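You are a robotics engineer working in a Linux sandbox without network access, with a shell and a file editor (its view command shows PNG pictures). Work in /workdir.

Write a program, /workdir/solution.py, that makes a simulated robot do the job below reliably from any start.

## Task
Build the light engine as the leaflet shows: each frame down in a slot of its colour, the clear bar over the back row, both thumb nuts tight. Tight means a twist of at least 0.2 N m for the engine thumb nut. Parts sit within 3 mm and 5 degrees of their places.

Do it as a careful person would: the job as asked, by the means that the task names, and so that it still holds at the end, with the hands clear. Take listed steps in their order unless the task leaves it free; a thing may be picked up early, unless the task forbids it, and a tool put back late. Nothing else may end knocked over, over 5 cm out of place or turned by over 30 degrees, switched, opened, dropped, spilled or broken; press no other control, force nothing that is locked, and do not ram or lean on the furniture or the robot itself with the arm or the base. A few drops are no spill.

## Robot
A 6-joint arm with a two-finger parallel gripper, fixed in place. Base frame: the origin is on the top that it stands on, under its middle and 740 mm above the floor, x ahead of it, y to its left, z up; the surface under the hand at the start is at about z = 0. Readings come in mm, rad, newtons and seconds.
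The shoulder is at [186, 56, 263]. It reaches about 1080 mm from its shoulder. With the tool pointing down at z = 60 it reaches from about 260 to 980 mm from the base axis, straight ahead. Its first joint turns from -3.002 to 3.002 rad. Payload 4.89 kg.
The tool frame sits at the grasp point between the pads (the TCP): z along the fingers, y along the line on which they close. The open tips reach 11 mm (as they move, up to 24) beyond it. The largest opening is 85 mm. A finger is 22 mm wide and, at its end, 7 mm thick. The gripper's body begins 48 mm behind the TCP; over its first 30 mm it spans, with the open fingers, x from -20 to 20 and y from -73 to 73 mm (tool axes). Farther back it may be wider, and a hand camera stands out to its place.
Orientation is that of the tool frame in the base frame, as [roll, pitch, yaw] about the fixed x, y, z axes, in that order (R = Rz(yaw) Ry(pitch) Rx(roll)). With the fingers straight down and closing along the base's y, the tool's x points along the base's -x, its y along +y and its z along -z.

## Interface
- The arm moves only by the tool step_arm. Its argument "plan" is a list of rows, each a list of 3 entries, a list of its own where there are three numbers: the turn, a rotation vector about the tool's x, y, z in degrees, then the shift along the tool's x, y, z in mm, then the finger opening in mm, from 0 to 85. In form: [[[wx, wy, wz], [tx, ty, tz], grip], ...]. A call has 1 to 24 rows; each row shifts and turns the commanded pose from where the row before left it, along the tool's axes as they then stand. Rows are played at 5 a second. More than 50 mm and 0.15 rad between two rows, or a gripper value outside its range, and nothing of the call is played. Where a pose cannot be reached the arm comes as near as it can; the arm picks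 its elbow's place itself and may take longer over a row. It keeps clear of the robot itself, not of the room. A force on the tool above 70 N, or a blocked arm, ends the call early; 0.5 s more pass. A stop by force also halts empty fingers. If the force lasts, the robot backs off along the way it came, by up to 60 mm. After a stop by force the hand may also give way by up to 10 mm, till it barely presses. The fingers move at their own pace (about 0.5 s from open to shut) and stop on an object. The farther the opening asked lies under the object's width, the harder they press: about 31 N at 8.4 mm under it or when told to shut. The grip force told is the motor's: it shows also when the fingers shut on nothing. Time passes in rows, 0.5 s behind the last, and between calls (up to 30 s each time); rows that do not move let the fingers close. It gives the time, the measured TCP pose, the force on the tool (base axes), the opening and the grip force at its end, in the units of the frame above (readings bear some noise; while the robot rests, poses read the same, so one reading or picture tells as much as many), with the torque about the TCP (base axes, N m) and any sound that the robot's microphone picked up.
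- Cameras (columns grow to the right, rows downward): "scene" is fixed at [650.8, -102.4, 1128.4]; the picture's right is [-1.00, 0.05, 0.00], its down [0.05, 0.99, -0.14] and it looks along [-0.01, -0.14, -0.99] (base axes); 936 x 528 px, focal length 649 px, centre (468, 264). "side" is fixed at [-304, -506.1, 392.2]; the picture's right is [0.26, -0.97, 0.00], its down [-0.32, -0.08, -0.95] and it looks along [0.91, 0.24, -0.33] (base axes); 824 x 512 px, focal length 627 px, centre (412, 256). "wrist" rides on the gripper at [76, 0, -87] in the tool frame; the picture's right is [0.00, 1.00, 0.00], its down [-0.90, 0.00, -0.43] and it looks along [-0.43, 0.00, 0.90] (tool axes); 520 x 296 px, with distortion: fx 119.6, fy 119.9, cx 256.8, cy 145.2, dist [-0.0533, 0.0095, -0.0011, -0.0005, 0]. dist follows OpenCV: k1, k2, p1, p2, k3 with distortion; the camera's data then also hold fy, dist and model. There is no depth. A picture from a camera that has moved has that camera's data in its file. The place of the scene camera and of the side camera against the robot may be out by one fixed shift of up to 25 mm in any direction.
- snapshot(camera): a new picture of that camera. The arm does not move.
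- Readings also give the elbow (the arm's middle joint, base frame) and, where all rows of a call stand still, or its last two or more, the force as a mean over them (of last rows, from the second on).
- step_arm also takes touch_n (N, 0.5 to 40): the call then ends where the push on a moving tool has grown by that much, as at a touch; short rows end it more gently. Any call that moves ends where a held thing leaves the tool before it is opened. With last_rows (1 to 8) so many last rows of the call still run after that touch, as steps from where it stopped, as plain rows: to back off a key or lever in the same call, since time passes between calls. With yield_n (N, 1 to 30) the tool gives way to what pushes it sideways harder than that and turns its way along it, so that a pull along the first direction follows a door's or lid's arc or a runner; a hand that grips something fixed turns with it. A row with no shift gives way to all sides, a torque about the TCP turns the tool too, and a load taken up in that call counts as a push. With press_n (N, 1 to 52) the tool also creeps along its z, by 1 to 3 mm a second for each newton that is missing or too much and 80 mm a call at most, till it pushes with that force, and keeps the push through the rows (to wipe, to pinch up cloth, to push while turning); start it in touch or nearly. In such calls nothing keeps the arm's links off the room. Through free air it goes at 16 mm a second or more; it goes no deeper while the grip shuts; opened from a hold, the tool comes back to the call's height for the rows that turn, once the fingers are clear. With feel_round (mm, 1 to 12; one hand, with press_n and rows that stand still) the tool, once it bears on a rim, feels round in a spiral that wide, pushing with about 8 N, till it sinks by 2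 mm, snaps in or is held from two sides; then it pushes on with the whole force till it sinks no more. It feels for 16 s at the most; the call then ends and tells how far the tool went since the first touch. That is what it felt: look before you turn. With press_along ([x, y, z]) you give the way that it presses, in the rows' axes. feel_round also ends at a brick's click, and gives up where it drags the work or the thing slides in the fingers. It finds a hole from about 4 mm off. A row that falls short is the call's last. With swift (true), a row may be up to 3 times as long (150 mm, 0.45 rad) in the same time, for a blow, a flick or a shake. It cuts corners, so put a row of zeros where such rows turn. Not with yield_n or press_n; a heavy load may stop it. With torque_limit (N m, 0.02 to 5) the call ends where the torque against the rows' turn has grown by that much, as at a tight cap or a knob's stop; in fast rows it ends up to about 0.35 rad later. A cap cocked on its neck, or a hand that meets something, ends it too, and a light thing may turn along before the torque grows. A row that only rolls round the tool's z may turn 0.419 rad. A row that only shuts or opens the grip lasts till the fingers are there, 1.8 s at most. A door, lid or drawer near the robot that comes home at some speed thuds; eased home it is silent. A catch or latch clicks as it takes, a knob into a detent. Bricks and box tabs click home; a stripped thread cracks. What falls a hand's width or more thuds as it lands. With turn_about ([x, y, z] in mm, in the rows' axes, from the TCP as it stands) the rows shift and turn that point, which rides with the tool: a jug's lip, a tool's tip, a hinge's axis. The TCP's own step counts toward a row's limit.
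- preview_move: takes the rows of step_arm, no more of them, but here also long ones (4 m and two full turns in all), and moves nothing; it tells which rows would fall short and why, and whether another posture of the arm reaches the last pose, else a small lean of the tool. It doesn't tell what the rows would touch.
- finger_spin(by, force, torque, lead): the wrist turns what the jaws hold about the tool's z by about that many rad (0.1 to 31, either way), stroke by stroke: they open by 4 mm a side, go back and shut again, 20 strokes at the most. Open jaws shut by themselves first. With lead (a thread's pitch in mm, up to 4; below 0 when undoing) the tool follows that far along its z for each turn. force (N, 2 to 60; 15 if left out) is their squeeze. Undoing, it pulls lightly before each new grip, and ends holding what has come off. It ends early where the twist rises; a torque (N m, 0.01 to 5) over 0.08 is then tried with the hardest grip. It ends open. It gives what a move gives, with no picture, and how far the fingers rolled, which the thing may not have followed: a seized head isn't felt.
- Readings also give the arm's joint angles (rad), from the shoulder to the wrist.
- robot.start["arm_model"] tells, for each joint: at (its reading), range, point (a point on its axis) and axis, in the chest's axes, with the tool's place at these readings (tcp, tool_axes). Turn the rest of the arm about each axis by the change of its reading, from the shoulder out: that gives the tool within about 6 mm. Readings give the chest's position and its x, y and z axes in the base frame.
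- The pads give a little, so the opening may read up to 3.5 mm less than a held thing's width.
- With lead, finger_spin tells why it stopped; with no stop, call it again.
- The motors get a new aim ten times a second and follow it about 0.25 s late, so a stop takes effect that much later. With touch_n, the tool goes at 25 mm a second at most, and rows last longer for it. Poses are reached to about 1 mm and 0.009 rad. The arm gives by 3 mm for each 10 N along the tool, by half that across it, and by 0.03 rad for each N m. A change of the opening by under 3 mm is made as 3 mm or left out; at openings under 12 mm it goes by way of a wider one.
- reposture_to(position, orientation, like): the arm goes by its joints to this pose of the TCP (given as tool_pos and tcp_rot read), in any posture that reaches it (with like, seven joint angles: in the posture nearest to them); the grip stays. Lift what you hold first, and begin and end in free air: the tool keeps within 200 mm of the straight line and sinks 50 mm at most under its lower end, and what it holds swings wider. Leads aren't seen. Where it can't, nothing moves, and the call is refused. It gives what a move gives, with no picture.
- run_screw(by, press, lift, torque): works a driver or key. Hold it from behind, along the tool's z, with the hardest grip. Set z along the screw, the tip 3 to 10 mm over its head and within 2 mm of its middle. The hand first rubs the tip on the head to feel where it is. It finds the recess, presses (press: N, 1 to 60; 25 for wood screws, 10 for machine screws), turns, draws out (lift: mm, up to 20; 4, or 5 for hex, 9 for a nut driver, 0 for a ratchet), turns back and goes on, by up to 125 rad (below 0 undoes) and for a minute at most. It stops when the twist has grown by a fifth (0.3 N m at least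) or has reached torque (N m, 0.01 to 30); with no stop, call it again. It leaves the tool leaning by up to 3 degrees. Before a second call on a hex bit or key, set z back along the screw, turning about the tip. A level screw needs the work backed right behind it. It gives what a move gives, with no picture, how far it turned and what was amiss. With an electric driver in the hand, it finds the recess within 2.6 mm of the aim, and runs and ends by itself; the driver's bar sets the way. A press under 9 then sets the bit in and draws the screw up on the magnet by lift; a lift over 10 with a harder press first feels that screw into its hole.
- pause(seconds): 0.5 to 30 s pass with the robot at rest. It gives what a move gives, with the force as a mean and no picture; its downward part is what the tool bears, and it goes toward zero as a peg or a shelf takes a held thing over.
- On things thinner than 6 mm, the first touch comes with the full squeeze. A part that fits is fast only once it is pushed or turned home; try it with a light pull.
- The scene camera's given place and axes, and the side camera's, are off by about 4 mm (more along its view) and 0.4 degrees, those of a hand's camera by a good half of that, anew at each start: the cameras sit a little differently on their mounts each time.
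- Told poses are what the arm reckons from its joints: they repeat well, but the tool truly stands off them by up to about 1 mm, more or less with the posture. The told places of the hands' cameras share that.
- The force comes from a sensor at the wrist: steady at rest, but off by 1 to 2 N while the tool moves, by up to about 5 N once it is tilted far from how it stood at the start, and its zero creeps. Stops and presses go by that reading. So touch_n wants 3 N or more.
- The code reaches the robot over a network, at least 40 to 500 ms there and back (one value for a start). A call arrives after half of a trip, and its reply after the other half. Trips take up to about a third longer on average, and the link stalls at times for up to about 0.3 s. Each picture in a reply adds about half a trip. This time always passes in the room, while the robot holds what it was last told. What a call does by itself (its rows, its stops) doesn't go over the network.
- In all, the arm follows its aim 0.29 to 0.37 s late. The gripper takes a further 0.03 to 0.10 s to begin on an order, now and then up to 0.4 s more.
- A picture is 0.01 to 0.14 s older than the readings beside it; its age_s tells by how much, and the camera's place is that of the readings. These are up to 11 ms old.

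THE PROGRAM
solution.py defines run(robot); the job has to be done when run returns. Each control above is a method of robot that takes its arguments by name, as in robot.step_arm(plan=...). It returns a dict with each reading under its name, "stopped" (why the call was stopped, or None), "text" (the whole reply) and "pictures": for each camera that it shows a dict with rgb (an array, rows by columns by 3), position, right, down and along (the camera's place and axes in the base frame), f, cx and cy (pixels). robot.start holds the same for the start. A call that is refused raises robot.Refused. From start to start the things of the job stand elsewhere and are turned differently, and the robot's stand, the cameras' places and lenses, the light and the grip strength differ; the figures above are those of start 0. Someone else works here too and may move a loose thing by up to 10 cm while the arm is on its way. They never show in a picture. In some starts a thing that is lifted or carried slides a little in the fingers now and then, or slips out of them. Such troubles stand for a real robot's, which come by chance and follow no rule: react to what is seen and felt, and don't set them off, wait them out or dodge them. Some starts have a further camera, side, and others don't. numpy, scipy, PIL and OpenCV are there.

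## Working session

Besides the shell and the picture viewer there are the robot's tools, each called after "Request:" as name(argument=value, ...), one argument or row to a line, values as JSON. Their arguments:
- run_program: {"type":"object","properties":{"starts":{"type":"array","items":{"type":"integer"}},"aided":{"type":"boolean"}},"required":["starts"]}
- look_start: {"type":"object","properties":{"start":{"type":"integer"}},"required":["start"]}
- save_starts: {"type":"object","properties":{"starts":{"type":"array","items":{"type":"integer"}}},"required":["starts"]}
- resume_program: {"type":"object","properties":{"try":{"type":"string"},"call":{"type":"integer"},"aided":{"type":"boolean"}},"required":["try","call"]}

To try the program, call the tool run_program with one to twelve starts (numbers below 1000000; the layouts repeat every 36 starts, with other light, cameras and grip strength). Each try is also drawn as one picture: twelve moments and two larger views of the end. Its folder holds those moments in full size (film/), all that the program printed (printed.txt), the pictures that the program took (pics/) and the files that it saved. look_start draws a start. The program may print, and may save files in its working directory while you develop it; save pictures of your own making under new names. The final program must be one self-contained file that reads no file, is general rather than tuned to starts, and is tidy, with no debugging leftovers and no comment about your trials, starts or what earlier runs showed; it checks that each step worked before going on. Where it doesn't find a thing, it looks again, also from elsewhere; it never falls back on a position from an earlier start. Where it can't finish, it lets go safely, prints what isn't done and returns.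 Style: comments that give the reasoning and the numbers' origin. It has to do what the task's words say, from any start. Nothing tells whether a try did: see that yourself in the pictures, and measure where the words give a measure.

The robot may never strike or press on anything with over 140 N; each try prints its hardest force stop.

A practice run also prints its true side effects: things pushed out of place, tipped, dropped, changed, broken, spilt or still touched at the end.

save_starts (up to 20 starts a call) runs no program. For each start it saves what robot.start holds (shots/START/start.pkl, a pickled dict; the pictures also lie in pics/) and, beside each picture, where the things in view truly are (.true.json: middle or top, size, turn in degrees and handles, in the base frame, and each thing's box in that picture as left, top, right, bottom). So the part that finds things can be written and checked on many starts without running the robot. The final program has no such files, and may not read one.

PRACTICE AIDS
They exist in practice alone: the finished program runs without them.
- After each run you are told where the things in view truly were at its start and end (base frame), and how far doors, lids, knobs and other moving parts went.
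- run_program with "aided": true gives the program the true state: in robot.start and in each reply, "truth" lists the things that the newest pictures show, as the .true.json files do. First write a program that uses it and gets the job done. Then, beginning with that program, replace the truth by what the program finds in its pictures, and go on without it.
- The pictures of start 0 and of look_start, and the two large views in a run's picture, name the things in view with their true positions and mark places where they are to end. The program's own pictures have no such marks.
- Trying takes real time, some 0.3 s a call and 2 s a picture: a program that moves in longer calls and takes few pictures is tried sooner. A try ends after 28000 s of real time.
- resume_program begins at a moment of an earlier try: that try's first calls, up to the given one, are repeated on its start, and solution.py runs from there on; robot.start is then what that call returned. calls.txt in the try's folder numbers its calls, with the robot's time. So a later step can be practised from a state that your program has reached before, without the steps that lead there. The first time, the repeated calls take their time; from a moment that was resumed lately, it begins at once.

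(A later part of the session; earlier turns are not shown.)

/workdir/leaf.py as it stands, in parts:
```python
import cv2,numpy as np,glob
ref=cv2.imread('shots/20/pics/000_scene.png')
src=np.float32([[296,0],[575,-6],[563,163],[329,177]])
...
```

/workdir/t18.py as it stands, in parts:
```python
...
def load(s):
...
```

Request:
run_program(
  starts=[51,70,71,76,104729],
)

```text
start 51: the program ran to its end; ended at 1050 s after 532 calls; force stops 0; side effects: none; picture: runs/032_start51/film.png
truly, at the start (base frame, mm): relay lens middle [363.0, -364.0, 26.0], turned 17.0 degrees; red picture panel middle [353.0, -330.0, 31.0], turned 17.0 degrees; fold mirror middle [342.0, -296.0, 26.0], turned 17.0 degrees; purple dichroic mirror middle [331.0, -261.0, 26.0], turned 17.0 degrees; fold mirror middle [321.0, -227.0, 26.0], turned 17.0 degrees; relay lens middle [310.0, -193.0, 26.0], turned 17.0 degrees; green picture panel middle [299.0, -158.0, 31.0], turned 17.0 degrees; lens array middle [876.0, -354.0, 26.0], turned -4.0 degrees; fold mirror middle [879.0, -318.0, 26.0], turned -4.0 degrees; blue picture panel middle [881.0, -282.0, 31.0], turned -4.0 degrees; polarising plate middle [884.0, -246.0, 26.0], turned -4.0 degrees; yellow dichroic mirror middle [886.0, -210.0, 26.0], turned -4.0 degrees; lens array middle [889.0, -174.0, 26.0], turned -4.0 degrees; condenser lens middle [892.0, -139.0, 26.0], turned -4.0 degrees; combining prism middle [405.0, -78.0, 17.0], turned -171.0 degrees; flanged zoom lens middle [983.0, -160.0, 24.0], turned 63.0 degrees
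truly, at the end (base frame, mm): relay lens middle [472.0, -182.0, 32.0], turned 0.0 degrees; red picture panel middle [514.0, -220.0, 37.0], turned 90.0 degrees; fold mirror middle [472.0, -220.0, 32.0], turned -46.0 degrees; purple dichroic mirror middle [548.0, -144.0, 32.0], turned 45.0 degrees; fold mirror middle [624.0, -220.0, 32.0], turned 45.0 degrees; relay lens middle [510.0, -144.0, 32.0], turned 90.0 degrees; green picture panel middle [548.0, -186.0, 37.0], turned 0.0 degrees; lens array middle [712.0, -144.0, 32.0], turned 89.0 degrees; fold mirror middle [472.0, -144.0, 32.0], turned 45.0 degrees; blue picture panel middle [582.0, -220.0, 37.0], turned -90.0 degrees; polarising plate middle [686.0, -144.0, 32.0], turned -90.0 degrees; yellow dichroic mirror middle [624.0, -144.0, 32.0], turned 45.0 degrees; lens array middle [738.0, -144.0, 32.0], turned -90.0 degrees; condenser lens middle [660.0, -144.0, 32.0], turned -90.0 degrees; combining prism middle [548.0, -220.0, 29.0], turned 180.0 degrees; flanged zoom lens middle [548.0, -284.0, 36.0], turned 0.0 degrees
Done: every part is in its place and both thumb nuts are tight.

start 70: the program ran to its end; ended at 1568 s after 733 calls; force stops 0; side effects: none; picture: runs/032_start70/film.png
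truly, at the start (base frame, mm): relay lens middle [254.0, -408.0, 26.0], turned 0.0 degrees; red picture panel middle [254.0, -372.0, 31.0], turned 0.0 degrees; fold mirror middle [254.0, -336.0, 26.0], turned 0.0 degrees; purple dichroic mirror middle [254.0, -300.0, 26.0], turned 0.0 degrees; fold mirror middle [254.0, -264.0, 26.0], turned 0.0 degrees; relay lens middle [254.0, -228.0, 26.0], turned 0.0 degrees; green picture panel middle [254.0, -192.0, 31.0], turned 0.0 degrees; lens array middle [746.0, -473.0, 26.0], turned 4.0 degrees; fold mirror middle [743.0, -437.0, 26.0], turned 4.0 degrees; blue picture panel middle [741.0, -401.0, 31.0], turned 4.0 degrees; polarising plate middle [739.0, -365.0, 26.0], turned 4.0 degrees; yellow dichroic mirror middle [736.0, -329.0, 26.0], turned 4.0 degrees; lens array middle [734.0, -294.0, 26.0], turned 4.0 degrees; condenser lens middle [731.0, -258.0, 26.0], turned 4.0 degrees; combining prism middle [98.0, -364.0, 17.0], turned 30.0 degrees; flanged zoom lens middle [776.0, -124.0, 24.0], turned -114.0 degrees
truly, at the end (base frame, mm): relay lens middle [371.0, -232.0, 32.0], turned 1.0 degrees; red picture panel middle [413.0, -270.0, 37.0], turned 90.0 degrees; fold mirror middle [371.0, -270.0, 32.0], turned -45.0 degrees; purple dichroic mirror middle [447.0, -193.0, 32.0], turned 45.0 degrees; fold mirror middle [523.0, -269.0, 32.0], turned 45.0 degrees; relay lens middle [409.0, -193.0, 32.0], turned 90.0 degrees; green picture panel middle [447.0, -236.0, 37.0], turned 0.0 degrees; lens array middle [611.0, -194.0, 32.0], turned 91.0 degrees; fold mirror middle [371.0, -194.0, 32.0], turned 45.0 degrees; blue picture panel middle [481.0, -270.0, 37.0], turned -90.0 degrees; polarising plate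 middle [585.0, -194.0, 32.0], turned 91.0 degrees; yellow dichroic mirror middle [523.0, -194.0, 32.0], turned 45.0 degrees; lens array middle [637.0, -193.0, 32.0], turned 90.0 degrees; condenser lens middle [559.0, -193.0, 32.0], turned -90.0 degrees; combining prism middle [447.0, -269.0, 29.0], turned 90.0 degrees; flanged zoom lens middle [447.0, -334.0, 36.0], turned 0.0 degrees
Done: every part is in its place and both thumb nuts are tight.

start 71: the program ran to its end; ended at 1420 s after 631 calls; force stops 0; side effects: none; picture: runs/032_start71/film.png
truly, at the start (base frame, mm): relay lens middle [378.0, -364.0, 26.0], turned 10.0 degrees; red picture panel middle [371.0, -328.0, 31.0], turned 10.0 degrees; fold mirror middle [365.0, -293.0, 26.0], turned 10.0 degrees; purple dichroic mirror middle [359.0, -257.0, 26.0], turned 10.0 degrees; fold mirror middle [353.0, -222.0, 26.0], turned 10.0 degrees; relay lens middle [347.0, -186.0, 26.0], turned 10.0 degrees; green picture panel middle [341.0, -151.0, 31.0], turned 10.0 degrees; lens array middle [849.0, -377.0, 26.0], turned 3.0 degrees; fold mirror middle [848.0, -341.0, 26.0], turned 3.0 degrees; blue picture panel middle [846.0, -305.0, 31.0], turned 3.0 degrees; polarising plate middle [844.0, -269.0, 26.0], turned 3.0 degrees; yellow dichroic mirror middle [842.0, -233.0, 26.0], turned 3.0 degrees; lens array middle [840.0, -197.0, 26.0], turned 3.0 degrees; condenser lens middle [838.0, -162.0, 26.0], turned 3.0 degrees; combining prism middle [490.0, -570.0, 17.0], turned 175.0 degrees; flanged zoom lens middle [932.0, -335.0, 24.0], turned 172.0 degrees
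truly, at the end (base frame, mm): relay lens middle [472.0, -182.0, 32.0], turned 0.0 degrees; red picture panel middle [514.0, -220.0, 37.0], turned 90.0 degrees; fold mirror middle [473.0, -220.0, 32.0], turned -45.0 degrees; purple dichroic mirror middle [548.0, -144.0, 32.0], turned 45.0 degrees; fold mirror middle [624.0, -220.0, 32.0], turned 45.0 degrees; relay lens middle [510.0, -144.0, 32.0], turned 90.0 degrees; green picture panel middle [548.0, -186.0, 37.0], turned 0.0 degrees; lens array middle [738.0, -144.0, 32.0], turned 90.0 degrees; fold mirror middle [472.0, -144.0, 32.0], turned 45.0 degrees; blue picture panel middle [582.0, -220.0, 37.0], turned -90.0 degrees; polarising plate middle [686.0, -144.0, 32.0], turned 90.0 degrees; yellow dichroic mirror middle [624.0, -144.0, 32.0], turned 45.0 degrees; lens array middle [712.0, -144.0, 32.0], turned 90.0 degrees; condenser lens middle [660.0, -144.0, 32.0], turned -90.0 degrees; combining prism middle [548.0, -220.0, 29.0], turned -180.0 degrees; flanged zoom lens middle [549.0, -284.0, 36.0], turned 1.0 degrees
The white part has slipped from the fingers and is sought.
Done: every part is in its place and both thumb nuts are tight.

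start 76: the program ran to its end; ended at 1090 s after 540 calls; force stops 0; side effects: none; picture: runs/032_start76/film.png
truly, at the start (base frame, mm): relay lens middle [369.0, -363.0, 26.0], turned 0.0 degrees; red picture panel middle [369.0, -327.0, 31.0], turned 0.0 degrees; fold mirror middle [369.0, -291.0, 26.0], turned 0.0 degrees; purple dichroic mirror middle [369.0, -255.0, 26.0], turned 0.0 degrees; fold mirror middle [369.0, -219.0, 26.0], turned 0.0 degrees; relay lens middle [369.0, -183.0, 26.0], turned 0.0 degrees; green picture panel middle [368.0, -147.0, 31.0], turned 0.0 degrees; lens array middle [839.0, -324.0, 26.0], turned -6.0 degrees; fold mirror middle [843.0, -289.0, 26.0], turned -6.0 degrees; blue picture panel middle [846.0, -253.0, 31.0], turned -6.0 degrees; polarising plate middle [850.0, -217.0, 26.0], turned -6.0 degrees; yellow dichroic mirror middle [854.0, -181.0, 26.0], turned -6.0 degrees; lens array middle [857.0, -145.0, 26.0], turned -6.0 degrees; condenser lens middle [861.0, -110.0, 26.0], turned -6.0 degrees; combining prism middle [549.0, -359.0, 17.0], turned -109.0 degrees; flanged zoom lens middle [970.0, -372.0, 24.0], turned 113.0 degrees
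truly, at the end (base frame, mm): relay lens middle [472.0, -182.0, 32.0], turned 0.0 degrees; red picture panel middle [513.0, -219.0, 37.0], turned 90.0 degrees; fold mirror middle [472.0, -220.0, 32.0], turned -45.0 degrees; purple dichroic mirror middle [547.0, -143.0, 32.0], turned 45.0 degrees; fold mirror middle [624.0, -220.0, 32.0], turned 45.0 degrees; relay lens middle [509.0, -143.0, 32.0], turned 90.0 degrees; green picture panel middle [548.0, -186.0, 37.0], turned 0.0 degrees; lens array middle [711.0, -143.0, 32.0], turned 90.0 degrees; fold mirror middle [472.0, -144.0, 32.0], turned 45.0 degrees; blue picture panel middle [581.0, -219.0, 37.0], turned -90.0 degrees; polarising plate middle [686.0, -143.0, 32.0], turned -90.0 degrees; yellow dichroic mirror middle [624.0, -144.0, 32.0], turned 45.0 degrees; lens array middle [738.0, -143.0, 32.0], turned -90.0 degrees; condenser lens middle [659.0, -143.0, 32.0], turned -90.0 degrees; combining prism middle [547.0, -220.0, 29.0], turned -90.0 degrees; flanged zoom lens middle [547.0, -284.0, 36.0], turned 0.0 degrees
Done: every part is in its place and both thumb nuts are tight.

start 104729: the program ran to its end; ended at 1811 s after 768 calls; force stops 0; side effects: none; picture: runs/032_start104729/film.png
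truly, at the start (base frame, mm): relay lens middle [268.0, -261.0, 26.0], turned -27.0 degrees; red picture panel middle [284.0, -229.0, 31.0], turned -27.0 degrees; fold mirror middle [300.0, -197.0, 26.0], turned -27.0 degrees; purple dichroic mirror middle [316.0, -165.0, 26.0], turned -27.0 degrees; fold mirror middle [332.0, -133.0, 26.0], turned -27.0 degrees; relay lens middle [348.0, -100.0, 26.0], turned -27.0 degrees; green picture panel middle [364.0, -68.0, 31.0], turned -27.0 degrees; lens array middle [847.0, -252.0, 26.0], turned -6.0 degrees; fold mirror middle [851.0, -216.0, 26.0], turned -6.0 degrees; blue picture panel middle [855.0, -181.0, 31.0], turned -6.0 degrees; polarising plate middle [859.0, -145.0, 26.0], turned -6.0 degrees; yellow dichroic mirror middle [863.0, -109.0, 26.0], turned -6.0 degrees; lens array middle [867.0, -73.0, 26.0], turned -6.0 degrees; condenser lens middle [871.0, -38.0, 26.0], turned -6.0 degrees; combining prism middle [570.0, -456.0, 17.0], turned -164.0 degrees; flanged zoom lens middle [975.0, -199.0, 24.0], turned -56.0 degrees
truly, at the end (base frame, mm): relay lens middle [509.0, -93.0, 32.0], turned -91.0 degrees; red picture panel middle [513.0, -169.0, 37.0], turned 91.0 degrees; fold mirror middle [623.0, -170.0, 32.0], turned 45.0 degrees; purple dichroic mirror middle [547.0, -93.0, 32.0], turned 45.0 degrees; fold mirror middle [471.0, -170.0, 32.0], turned -44.0 degrees; relay lens middle [472.0, -132.0, 32.0], turned -1.0 degrees; green picture panel middle [547.0, -135.0, 37.0], turned 0.0 degrees; lens array middle [711.0, -93.0, 32.0], turned 90.0 degrees; fold mirror middle [471.0, -94.0, 32.0], turned 45.0 degrees; blue picture panel middle [581.0, -169.0, 37.0], turned -90.0 degrees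; polarising plate middle [685.0, -93.0, 32.0], turned -90.0 degrees; yellow dichroic mirror middle [623.0, -94.0, 32.0], turned 45.0 degrees; lens array middle [737.0, -93.0, 32.0], turned -90.0 degrees; condenser lens middle [659.0, -93.0, 32.0], turned -89.0 degrees; combining prism middle [548.0, -170.0, 29.0], turned 180.0 degrees; flanged zoom lens middle [548.0, -234.0, 36.0], turned 0.0 degrees
The bar part has slipped from the fingers and is sought.
The bar part has slipped from the fingers and is sought.
Done: every part is in its place and both thumb nuts are tight.
```

```bash
cd /workdir && ls runs/032_start70 runs/032_start70/film | tr '\n' ' '; ls runs/032_start70/pics | tail -6; cat > endv.py <<'E'
import sys,glob,cv2,numpy as np
rows=[]
for d in sorted(glob.glob('runs/%03d_*'%int(sys.argv[1]))):
    fs=sorted(glob.glob(d+'/pics/*wrist*.png'),key=lambda f:int(f.split('/')[-1].split('_')[0]))[-2:]
    ims=[cv2.resize((255*(cv2.imread(f)/255)**0.7).astype(np.uint8)[50:190,115:400],None,fx=2.6,fy=2.6,interpolation=cv2.INTER_CUBIC) for f in fs]
    r=np.hstack(ims);cv2.putText(r,d.split('start')[1],(5,22),0,.8,(0,0,255),2);rows.append(r)
cv2.imwrite('v/a.png',np.vstack(rows))
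E
python3 endv.py 32
```

```text
runs/032_start70: calls.txt film film.png pics printed.txt solution.py  runs/032_start70/film: 00_0s.png 01_46s.png 02_117s.png 03_269s.png 04_377s.png 05_509s.png 06_606s.png 07_676s.png 08_783s.png 09_1054s.png 10_1344s.png 11_1568s.png 774_wrist.json
774_wrist.png
778_wrist.json
778_wrist.png
781_wrist.json
781_wrist.png
```

View /workdir/v/a.png

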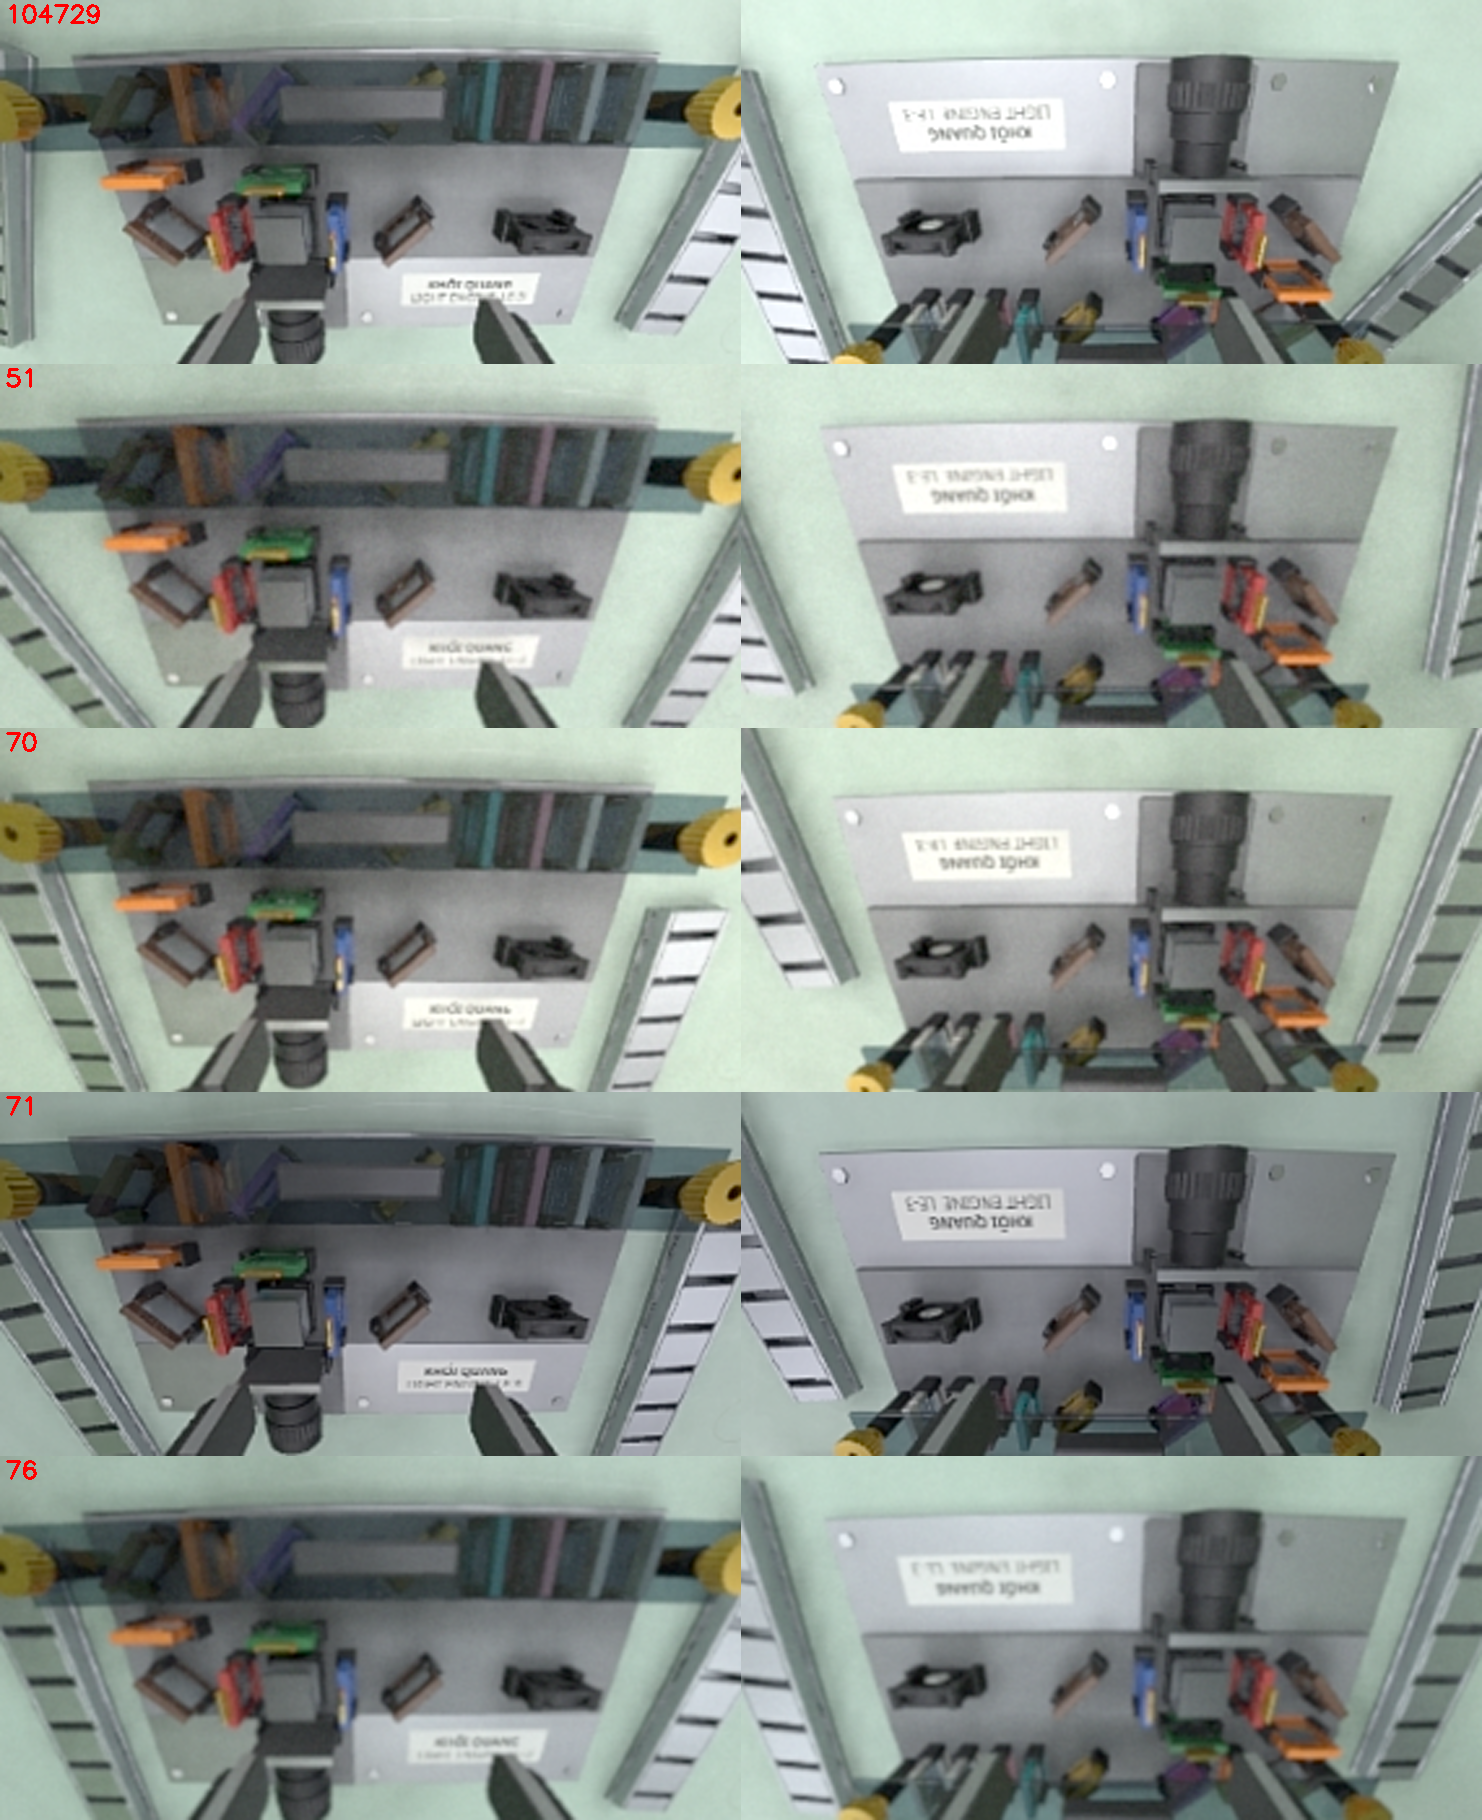

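```bash
cd /workdir && grep -n finger_spin runs/032_start70/calls.txt | tr '\n' ';'; echo; ls runs/032_start70/pics/*.png | xargs -n1 basename | sed 's/_wrist.png//; s/_scene.png/S/; s/_side.png/D/' | sort -n | tr '\n' ' '; python3 - <<'E'
import glob,json
fs=sorted(glob.glob('runs/032_start70/pics/*wrist.json'),key=lambda f:int(f.split('/')[-1].split('_')[0]))
print()
for f in fs[45:]:
    j=json.load(open(f));print(f.split('/')[-1].split('_')[0],[round(x) for x in j['position']],end='; ')
E
```

```text
685:685 1234.2 s finger_spin;686:686 1285.1 s finger_spin;687:687 1344.0 s finger_spin;722:722 1447.1 s finger_spin;723:723 1498.0 s finger_spin;724:724 1555.3 s finger_spin;
000 000D 000S 001S 005 008 012 017 021 022S 025 026S 029 033 037 040 041S 048 062 078 089 092 096 099 106 120 131 136 139 146 159 166 167S 173 184 191 192S 198 210 216 217S 223 234 240 241S 247 259 265 266S 272 282 289 290S 296 307 314 315S 321 331 338 339S 345 355 362 363S 369 380 387 388S 394 406 413 414S 420 431 438 439S 445 455 463 464S 470 481 488 489S 495 506 512 513S 519 529 535 536S 543 554 560 564 568 569S 575 587 598 608 619 629 640 657 661 664 670 682 692 693S 701 715 724 735 736S 742 754 763 774 778 781 
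331 [468, -141, 199]; 338 [469, -140, 196]; 345 [254, -225, 189]; 355 [392, -142, 199]; 362 [393, -140, 197]; 369 [254, -331, 190]; 380 [370, -157, 199]; 387 [370, -156, 196]; 394 [256, -152, 189]; 406 [333, -196, 199]; 413 [333, -194, 196]; 420 [737, -333, 188]; 431 [483, -194, 198]; 438 [482, -193, 194]; 445 [734, -289, 190]; 455 [508, -195, 200]; 463 [510, -194, 201]; 470 [740, -396, 190]; 481 [535, -194, 199]; 488 [535, -194, 196]; 495 [727, -218, 189]; 506 [561, -194, 198]; 512 [561, -194, 195]; 519 [678, -144, 179]; 529 [613, -345, 194]; 535 [613, -346, 191]; 543 [701, -88, 172]; 554 [447, -416, 187]; 560 [447, -415, 184]; 564 [500, -345, 218]; 568 [497, -194, 216]; 575 [570, -505, 171]; 587 [574, -193, 198]; 598 [574, -194, 199]; 608 [574, -194, 199]; 619 [574, -194, 198]; 629 [574, -194, 198]; 640 [574, -194, 199]; 657 [538, -649, 289]; 661 [352, -541, 289]; 664 [352, -757, 290]; 670 [346, -649, 171]; 682 [423, -195, 199]; 692 [426, -198, 215]; 701 [160, -164, 195]; 715 [312, -196, 220]; 724 [312, -193, 245]; 735 [284, -137, 221]; 742 [399, -225, 170]; 754 [701, -258, 200]; 763 [702, -260, 224]; 774 [593, -174, 222]; 778 [498, -195, 218]; 781 [499, -345, 218]; 
```

View /workdir/runs/032_start70/film.png

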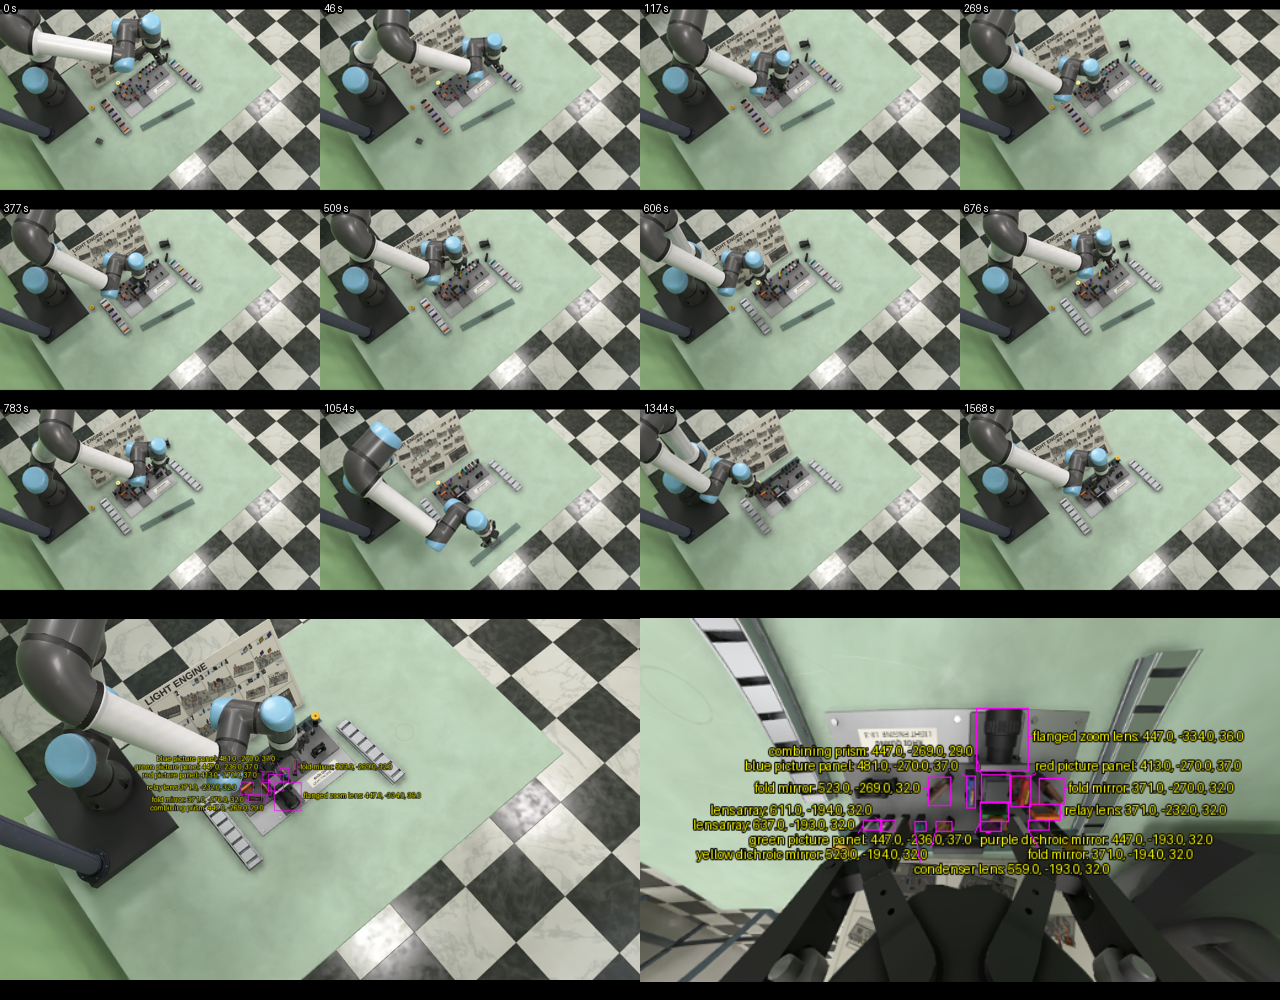

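```bash
cd /workdir && md5sum solution.py old/final_a.py && wc solution.py && ls runs | tail -8
```

```text
aea0c23a3ac06e9891ca3a1b7e2f45e9  solution.py
aea0c23a3ac06e9891ca3a1b7e2f45e9  old/final_a.py
  2199  15330 116184 solution.py
031_start29
031_start30
031_start31
032_start104729
032_start51
032_start70
032_start71
032_start76
```

Request:
run_program(
  starts=[90,104,43,58,314159],
)

```text
start 90: the program ran to its end; ended at 1316 s after 565 calls; force stops 0; side effects: none; picture: runs/033_start90/film.png
truly, at the start (base frame, mm): relay lens middle [255.0, -408.0, 26.0], turned -3.0 degrees; red picture panel middle [257.0, -372.0, 31.0], turned -3.0 degrees; fold mirror middle [259.0, -336.0, 26.0], turned -3.0 degrees; purple dichroic mirror middle [261.0, -300.0, 26.0], turned -3.0 degrees; fold mirror middle [262.0, -264.0, 26.0], turned -3.0 degrees; relay lens middle [264.0, -229.0, 26.0], turned -3.0 degrees; green picture panel middle [266.0, -193.0, 31.0], turned -3.0 degrees; lens array middle [754.0, -377.0, 26.0], turned -2.0 degrees; fold mirror middle [755.0, -341.0, 26.0], turned -2.0 degrees; blue picture panel middle [756.0, -305.0, 31.0], turned -2.0 degrees; polarising plate middle [757.0, -269.0, 26.0], turned -2.0 degrees; yellow dichroic mirror middle [758.0, -233.0, 26.0], turned -2.0 degrees; lens array middle [760.0, -197.0, 26.0], turned -2.0 degrees; condenser lens middle [761.0, -161.0, 26.0], turned -2.0 degrees; combining prism middle [191.0, -300.0, 17.0], turned 83.0 degrees; flanged zoom lens middle [982.0, -274.0, 24.0], turned -173.0 degrees
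truly, at the end (base frame, mm): relay lens middle [371.0, -232.0, 32.0], turned 0.0 degrees; red picture panel middle [413.0, -270.0, 37.0], turned 90.0 degrees; fold mirror middle [371.0, -270.0, 32.0], turned -46.0 degrees; purple dichroic mirror middle [447.0, -193.0, 32.0], turned 45.0 degrees; fold mirror middle [523.0, -270.0, 32.0], turned 45.0 degrees; relay lens middle [409.0, -193.0, 32.0], turned 90.0 degrees; green picture panel middle [447.0, -236.0, 37.0], turned 0.0 degrees; lens array middle [611.0, -193.0, 32.0], turned 89.0 degrees; fold mirror middle [371.0, -194.0, 32.0], turned 45.0 degrees; blue picture panel middle [481.0, -270.0, 37.0], turned -90.0 degrees; polarising plate middle [585.0, -193.0, 32.0], turned -90.0 degrees; yellow dichroic mirror middle [523.0, -194.0, 32.0], turned 45.0 degrees; lens array middle [637.0, -193.0, 32.0], turned -89.0 degrees; condenser lens middle [559.0, -194.0, 32.0], turned -90.0 degrees; combining prism middle [447.0, -270.0, 29.0], turned 90.0 degrees; flanged zoom lens middle [446.0, -334.0, 36.0], turned 0.0 degrees
Done: every part is in its place and both thumb nuts are tight.

start 104: the program ran to its end; ended at 1427 s after 817 calls; force stops 0; side effects: none; picture: runs/033_start104/film.png
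truly, at the start (base frame, mm): relay lens middle [200.0, -385.0, 26.0], turned -5.0 degrees; red picture panel middle [203.0, -349.0, 31.0], turned -5.0 degrees; fold mirror middle [206.0, -313.0, 26.0], turned -5.0 degrees; purple dichroic mirror middle [208.0, -277.0, 26.0], turned -5.0 degrees; fold mirror middle [211.0, -242.0, 26.0], turned -5.0 degrees; relay lens middle [214.0, -206.0, 26.0], turned -5.0 degrees; green picture panel middle [217.0, -170.0, 31.0], turned -5.0 degrees; lens array middle [700.0, -460.0, 26.0], turned -9.0 degrees; fold mirror middle [706.0, -424.0, 26.0], turned -9.0 degrees; blue picture panel middle [711.0, -389.0, 31.0], turned -9.0 degrees; polarising plate middle [717.0, -353.0, 26.0], turned -9.0 degrees; yellow dichroic mirror middle [722.0, -318.0, 26.0], turned -9.0 degrees; lens array middle [728.0, -282.0, 26.0], turned -9.0 degrees; condenser lens middle [733.0, -246.0, 26.0], turned -9.0 degrees; combining prism middle [187.0, -463.0, 17.0], turned -148.0 degrees; flanged zoom lens middle [868.0, -264.0, 24.0], turned 86.0 degrees
truly, at the end (base frame, mm): relay lens middle [322.0, -232.0, 32.0], turned 1.0 degrees; red picture panel middle [364.0, -270.0, 37.0], turned 90.0 degrees; fold mirror middle [322.0, -270.0, 32.0], turned -45.0 degrees; purple dichroic mirror middle [398.0, -194.0, 32.0], turned 45.0 degrees; fold mirror middle [474.0, -270.0, 32.0], turned 45.0 degrees; relay lens middle [360.0, -194.0, 32.0], turned -90.0 degrees; green picture panel middle [398.0, -236.0, 37.0], turned 0.0 degrees; lens array middle [588.0, -194.0, 32.0], turned 90.0 degrees; fold mirror middle [322.0, -194.0, 32.0], turned 45.0 degrees; blue picture panel middle [432.0, -270.0, 37.0], turned -90.0 degrees; polarising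 plate middle [536.0, -194.0, 32.0], turned -90.0 degrees; yellow dichroic mirror middle [474.0, -194.0, 32.0], turned 45.0 degrees; lens array middle [562.0, -194.0, 32.0], turned -90.0 degrees; condenser lens middle [510.0, -194.0, 32.0], turned -90.0 degrees; combining prism middle [398.0, -270.0, 29.0], turned -90.0 degrees; flanged zoom lens middle [398.0, -334.0, 36.0], turned 0.0 degrees
Not done, as the nut part is not to be found; not fitted: nut, nut; thumb nuts tight: 0 of 2.

start 43: the program ran to its end; ended at 1455 s after 792 calls; force stops 0; side effects: none; picture: runs/033_start43/film.png
truly, at the start (base frame, mm): relay lens middle [855.0, -212.0, 26.0], turned -170.0 degrees; red picture panel middle [861.0, -247.0, 31.0], turned -170.0 degrees; fold mirror middle [867.0, -283.0, 26.0], turned -170.0 degrees; purple dichroic mirror middle [873.0, -318.0, 26.0], turned -170.0 degrees; fold mirror middle [879.0, -354.0, 26.0], turned -170.0 degrees; relay lens middle [885.0, -389.0, 26.0], turned -170.0 degrees; green picture panel middle [891.0, -425.0, 31.0], turned -170.0 degrees; lens array middle [286.0, -216.0, 26.0], turned -165.0 degrees; fold mirror middle [296.0, -250.0, 26.0], turned -165.0 degrees; blue picture panel middle [305.0, -285.0, 31.0], turned -165.0 degrees; polarising plate middle [315.0, -320.0, 26.0], turned -165.0 degrees; yellow dichroic mirror middle [324.0, -355.0, 26.0], turned -165.0 degrees; lens array middle [334.0, -389.0, 26.0], turned -165.0 degrees; condenser lens middle [343.0, -424.0, 26.0], turned -165.0 degrees; combining prism middle [864.0, -137.0, 17.0], turned -145.0 degrees; flanged zoom lens middle [159.0, -400.0, 24.0], turned -107.0 degrees
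truly, at the end (base frame, mm): relay lens middle [690.0, -456.0, 32.0], turned 90.0 degrees; red picture panel middle [686.0, -381.0, 37.0], turned 90.0 degrees; fold mirror middle [576.0, -380.0, 32.0], turned -135.0 degrees; purple dichroic mirror middle [652.0, -457.0, 32.0], turned -135.0 degrees; fold mirror middle [728.0, -380.0, 32.0], turned 135.0 degrees; relay lens middle [728.0, -418.0, 32.0], turned 179.0 degrees; green picture panel middle [652.0, -415.0, 37.0], turned 0.0 degrees; lens array middle [461.0, -457.0, 32.0], turned -90.0 degrees; fold mirror middle [728.0, -457.0, 32.0], turned -135.0 degrees; blue picture panel middle [618.0, -380.0, 37.0], turned -90.0 degrees; polarising plate middle [514.0, -457.0, 32.0], turned -90.0 degrees; yellow dichroic mirror middle [576.0, -456.0, 32.0], turned -135.0 degrees; lens array middle [488.0, -457.0, 32.0], turned -90.0 degrees; condenser lens middle [540.0, -457.0, 32.0], turned -90.0 degrees; combining prism middle [652.0, -380.0, 29.0], turned 180.0 degrees; flanged zoom lens middle [652.0, -316.0, 36.0], turned 180.0 degrees
Not done, as the bar part does not go into its place; not fitted: bar, nut, nut; thumb nuts tight: 0 of 2.

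start 58: the program ran to its end; ended at 1067 s after 522 calls; force stops 0; side effects: none; picture: runs/033_start58/film.png
truly, at the start (base frame, mm): relay lens middle [374.0, -250.0, 26.0], turned 5.0 degrees; red picture panel middle [371.0, -214.0, 31.0], turned 5.0 degrees; fold mirror middle [368.0, -178.0, 26.0], turned 5.0 degrees; purple dichroic mirror middle [365.0, -142.0, 26.0], turned 5.0 degrees; fold mirror middle [362.0, -107.0, 26.0], turned 5.0 degrees; relay lens middle [359.0, -71.0, 26.0], turned 5.0 degrees; green picture panel middle [357.0, -35.0, 31.0], turned 5.0 degrees; lens array middle [873.0, -275.0, 26.0], turned -5.0 degrees; fold mirror middle [876.0, -239.0, 26.0], turned -5.0 degrees; blue picture panel middle [878.0, -203.0, 31.0], turned -5.0 degrees; polarising plate middle [881.0, -167.0, 26.0], turned -5.0 degrees; yellow dichroic mirror middle [884.0, -131.0, 26.0], turned -5.0 degrees; lens array middle [887.0, -96.0, 26.0], turned -5.0 degrees; condenser lens middle [890.0, -60.0, 26.0], turned -5.0 degrees; combining prism middle [324.0, -387.0, 17.0], turned -123.0 degrees; flanged zoom lens middle [1026.0, -210.0, 24.0], turned -80.0 degrees
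truly, at the end (base frame, mm): relay lens middle [509.0, -93.0, 32.0], turned 90.0 degrees; red picture panel middle [513.0, -169.0, 37.0], turned 90.0 degrees; fold mirror middle [623.0, -169.0, 32.0], turned 45.0 degrees; purple dichroic mirror middle [547.0, -94.0, 32.0], turned 45.0 degrees; fold mirror middle [471.0, -169.0, 32.0], turned -45.0 degrees; relay lens middle [471.0, -132.0, 32.0], turned 0.0 degrees; green picture panel middle [547.0, -135.0, 37.0], turned 0.0 degrees; lens array middle [711.0, -93.0, 32.0], turned 90.0 degrees; fold mirror middle [471.0, -94.0, 32.0], turned 45.0 degrees; blue picture panel middle [581.0, -169.0, 37.0], turned -90.0 degrees; polarising plate middle [685.0, -93.0, 32.0], turned -90.0 degrees; yellow dichroic mirror middle [623.0, -94.0, 32.0], turned 45.0 degrees; lens array middle [737.0, -93.0, 32.0], turned -90.0 degrees; condenser lens middle [659.0, -93.0, 32.0], turned -90.0 degrees; combining prism middle [547.0, -169.0, 29.0], turned -90.0 degrees; flanged zoom lens middle [548.0, -234.0, 36.0], turned 1.0 degrees
Done: every part is in its place and both thumb nuts are tight.

start 314159: the program ran to its end; ended at 1304 s after 611 calls; force stops 0; side effects: none; picture: runs/033_start314159/film.png
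truly, at the start (base frame, mm): relay lens middle [388.0, 7.0, 26.0], turned -47.0 degrees; red picture panel middle [414.0, 32.0, 31.0], turned -47.0 degrees; fold mirror middle [441.0, 57.0, 26.0], turned -47.0 degrees; purple dichroic mirror middle [467.0, 81.0, 26.0], turned -47.0 degrees; fold mirror middle [493.0, 106.0, 26.0], turned -47.0 degrees; relay lens middle [519.0, 130.0, 26.0], turned -47.0 degrees; green picture panel middle [546.0, 155.0, 31.0], turned -47.0 degrees; lens array middle [677.0, -356.0, 26.0], turned -43.0 degrees; fold mirror middle [702.0, -330.0, 26.0], turned -43.0 degrees; blue picture panel middle [726.0, -304.0, 31.0], turned -43.0 degrees; polarising plate middle [751.0, -277.0, 26.0], turned -43.0 degrees; yellow dichroic mirror middle [776.0, -251.0, 26.0], turned -43.0 degrees; lens array middle [801.0, -225.0, 26.0], turned -43.0 degrees; condenser lens middle [825.0, -199.0, 26.0], turned -43.0 degrees; combining prism middle [286.0, -110.0, 17.0], turned -119.0 degrees; flanged zoom lens middle [926.0, -249.0, 24.0], turned 107.0 degrees
truly, at the end (base frame, mm): relay lens middle [611.0, 34.0, 32.0], turned 45.0 degrees; red picture panel middle [560.0, -22.0, 37.0], turned 45.0 degrees; fold mirror middle [637.0, -100.0, 32.0], turned 0.0 degrees; purple dichroic mirror middle [638.0, 8.0, 32.0], turned 0.0 degrees; fold mirror middle [530.0, 8.0, 32.0], turned -90.0 degrees; relay lens middle [557.0, 34.0, 32.0], turned -45.0 degrees; green picture panel middle [608.0, -22.0, 37.0], turned -45.0 degrees; lens array middle [772.0, -127.0, 32.0], turned 45.0 degrees; fold mirror middle [584.0, 61.0, 32.0], turned 0.0 degrees; blue picture panel middle [608.0, -71.0, 37.0], turned 45.0 degrees; polarising plate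 middle [736.0, -90.0, 32.0], turned 45.0 degrees; yellow dichroic mirror middle [691.0, -47.0, 32.0], turned 0.0 degrees; lens array middle [754.0, -108.0, 32.0], turned 45.0 degrees; condenser lens middle [717.0, -72.0, 32.0], turned 45.0 degrees; combining prism middle [584.0, -47.0, 29.0], turned -45.0 degrees; flanged zoom lens middle [538.0, -91.0, 36.0], turned -45.0 degrees
The prism part has slipped from the fingers and is sought.
The prism part has slipped from the fingers and is sought.
Done: every part is in its place and both thumb nuts are tight.
```

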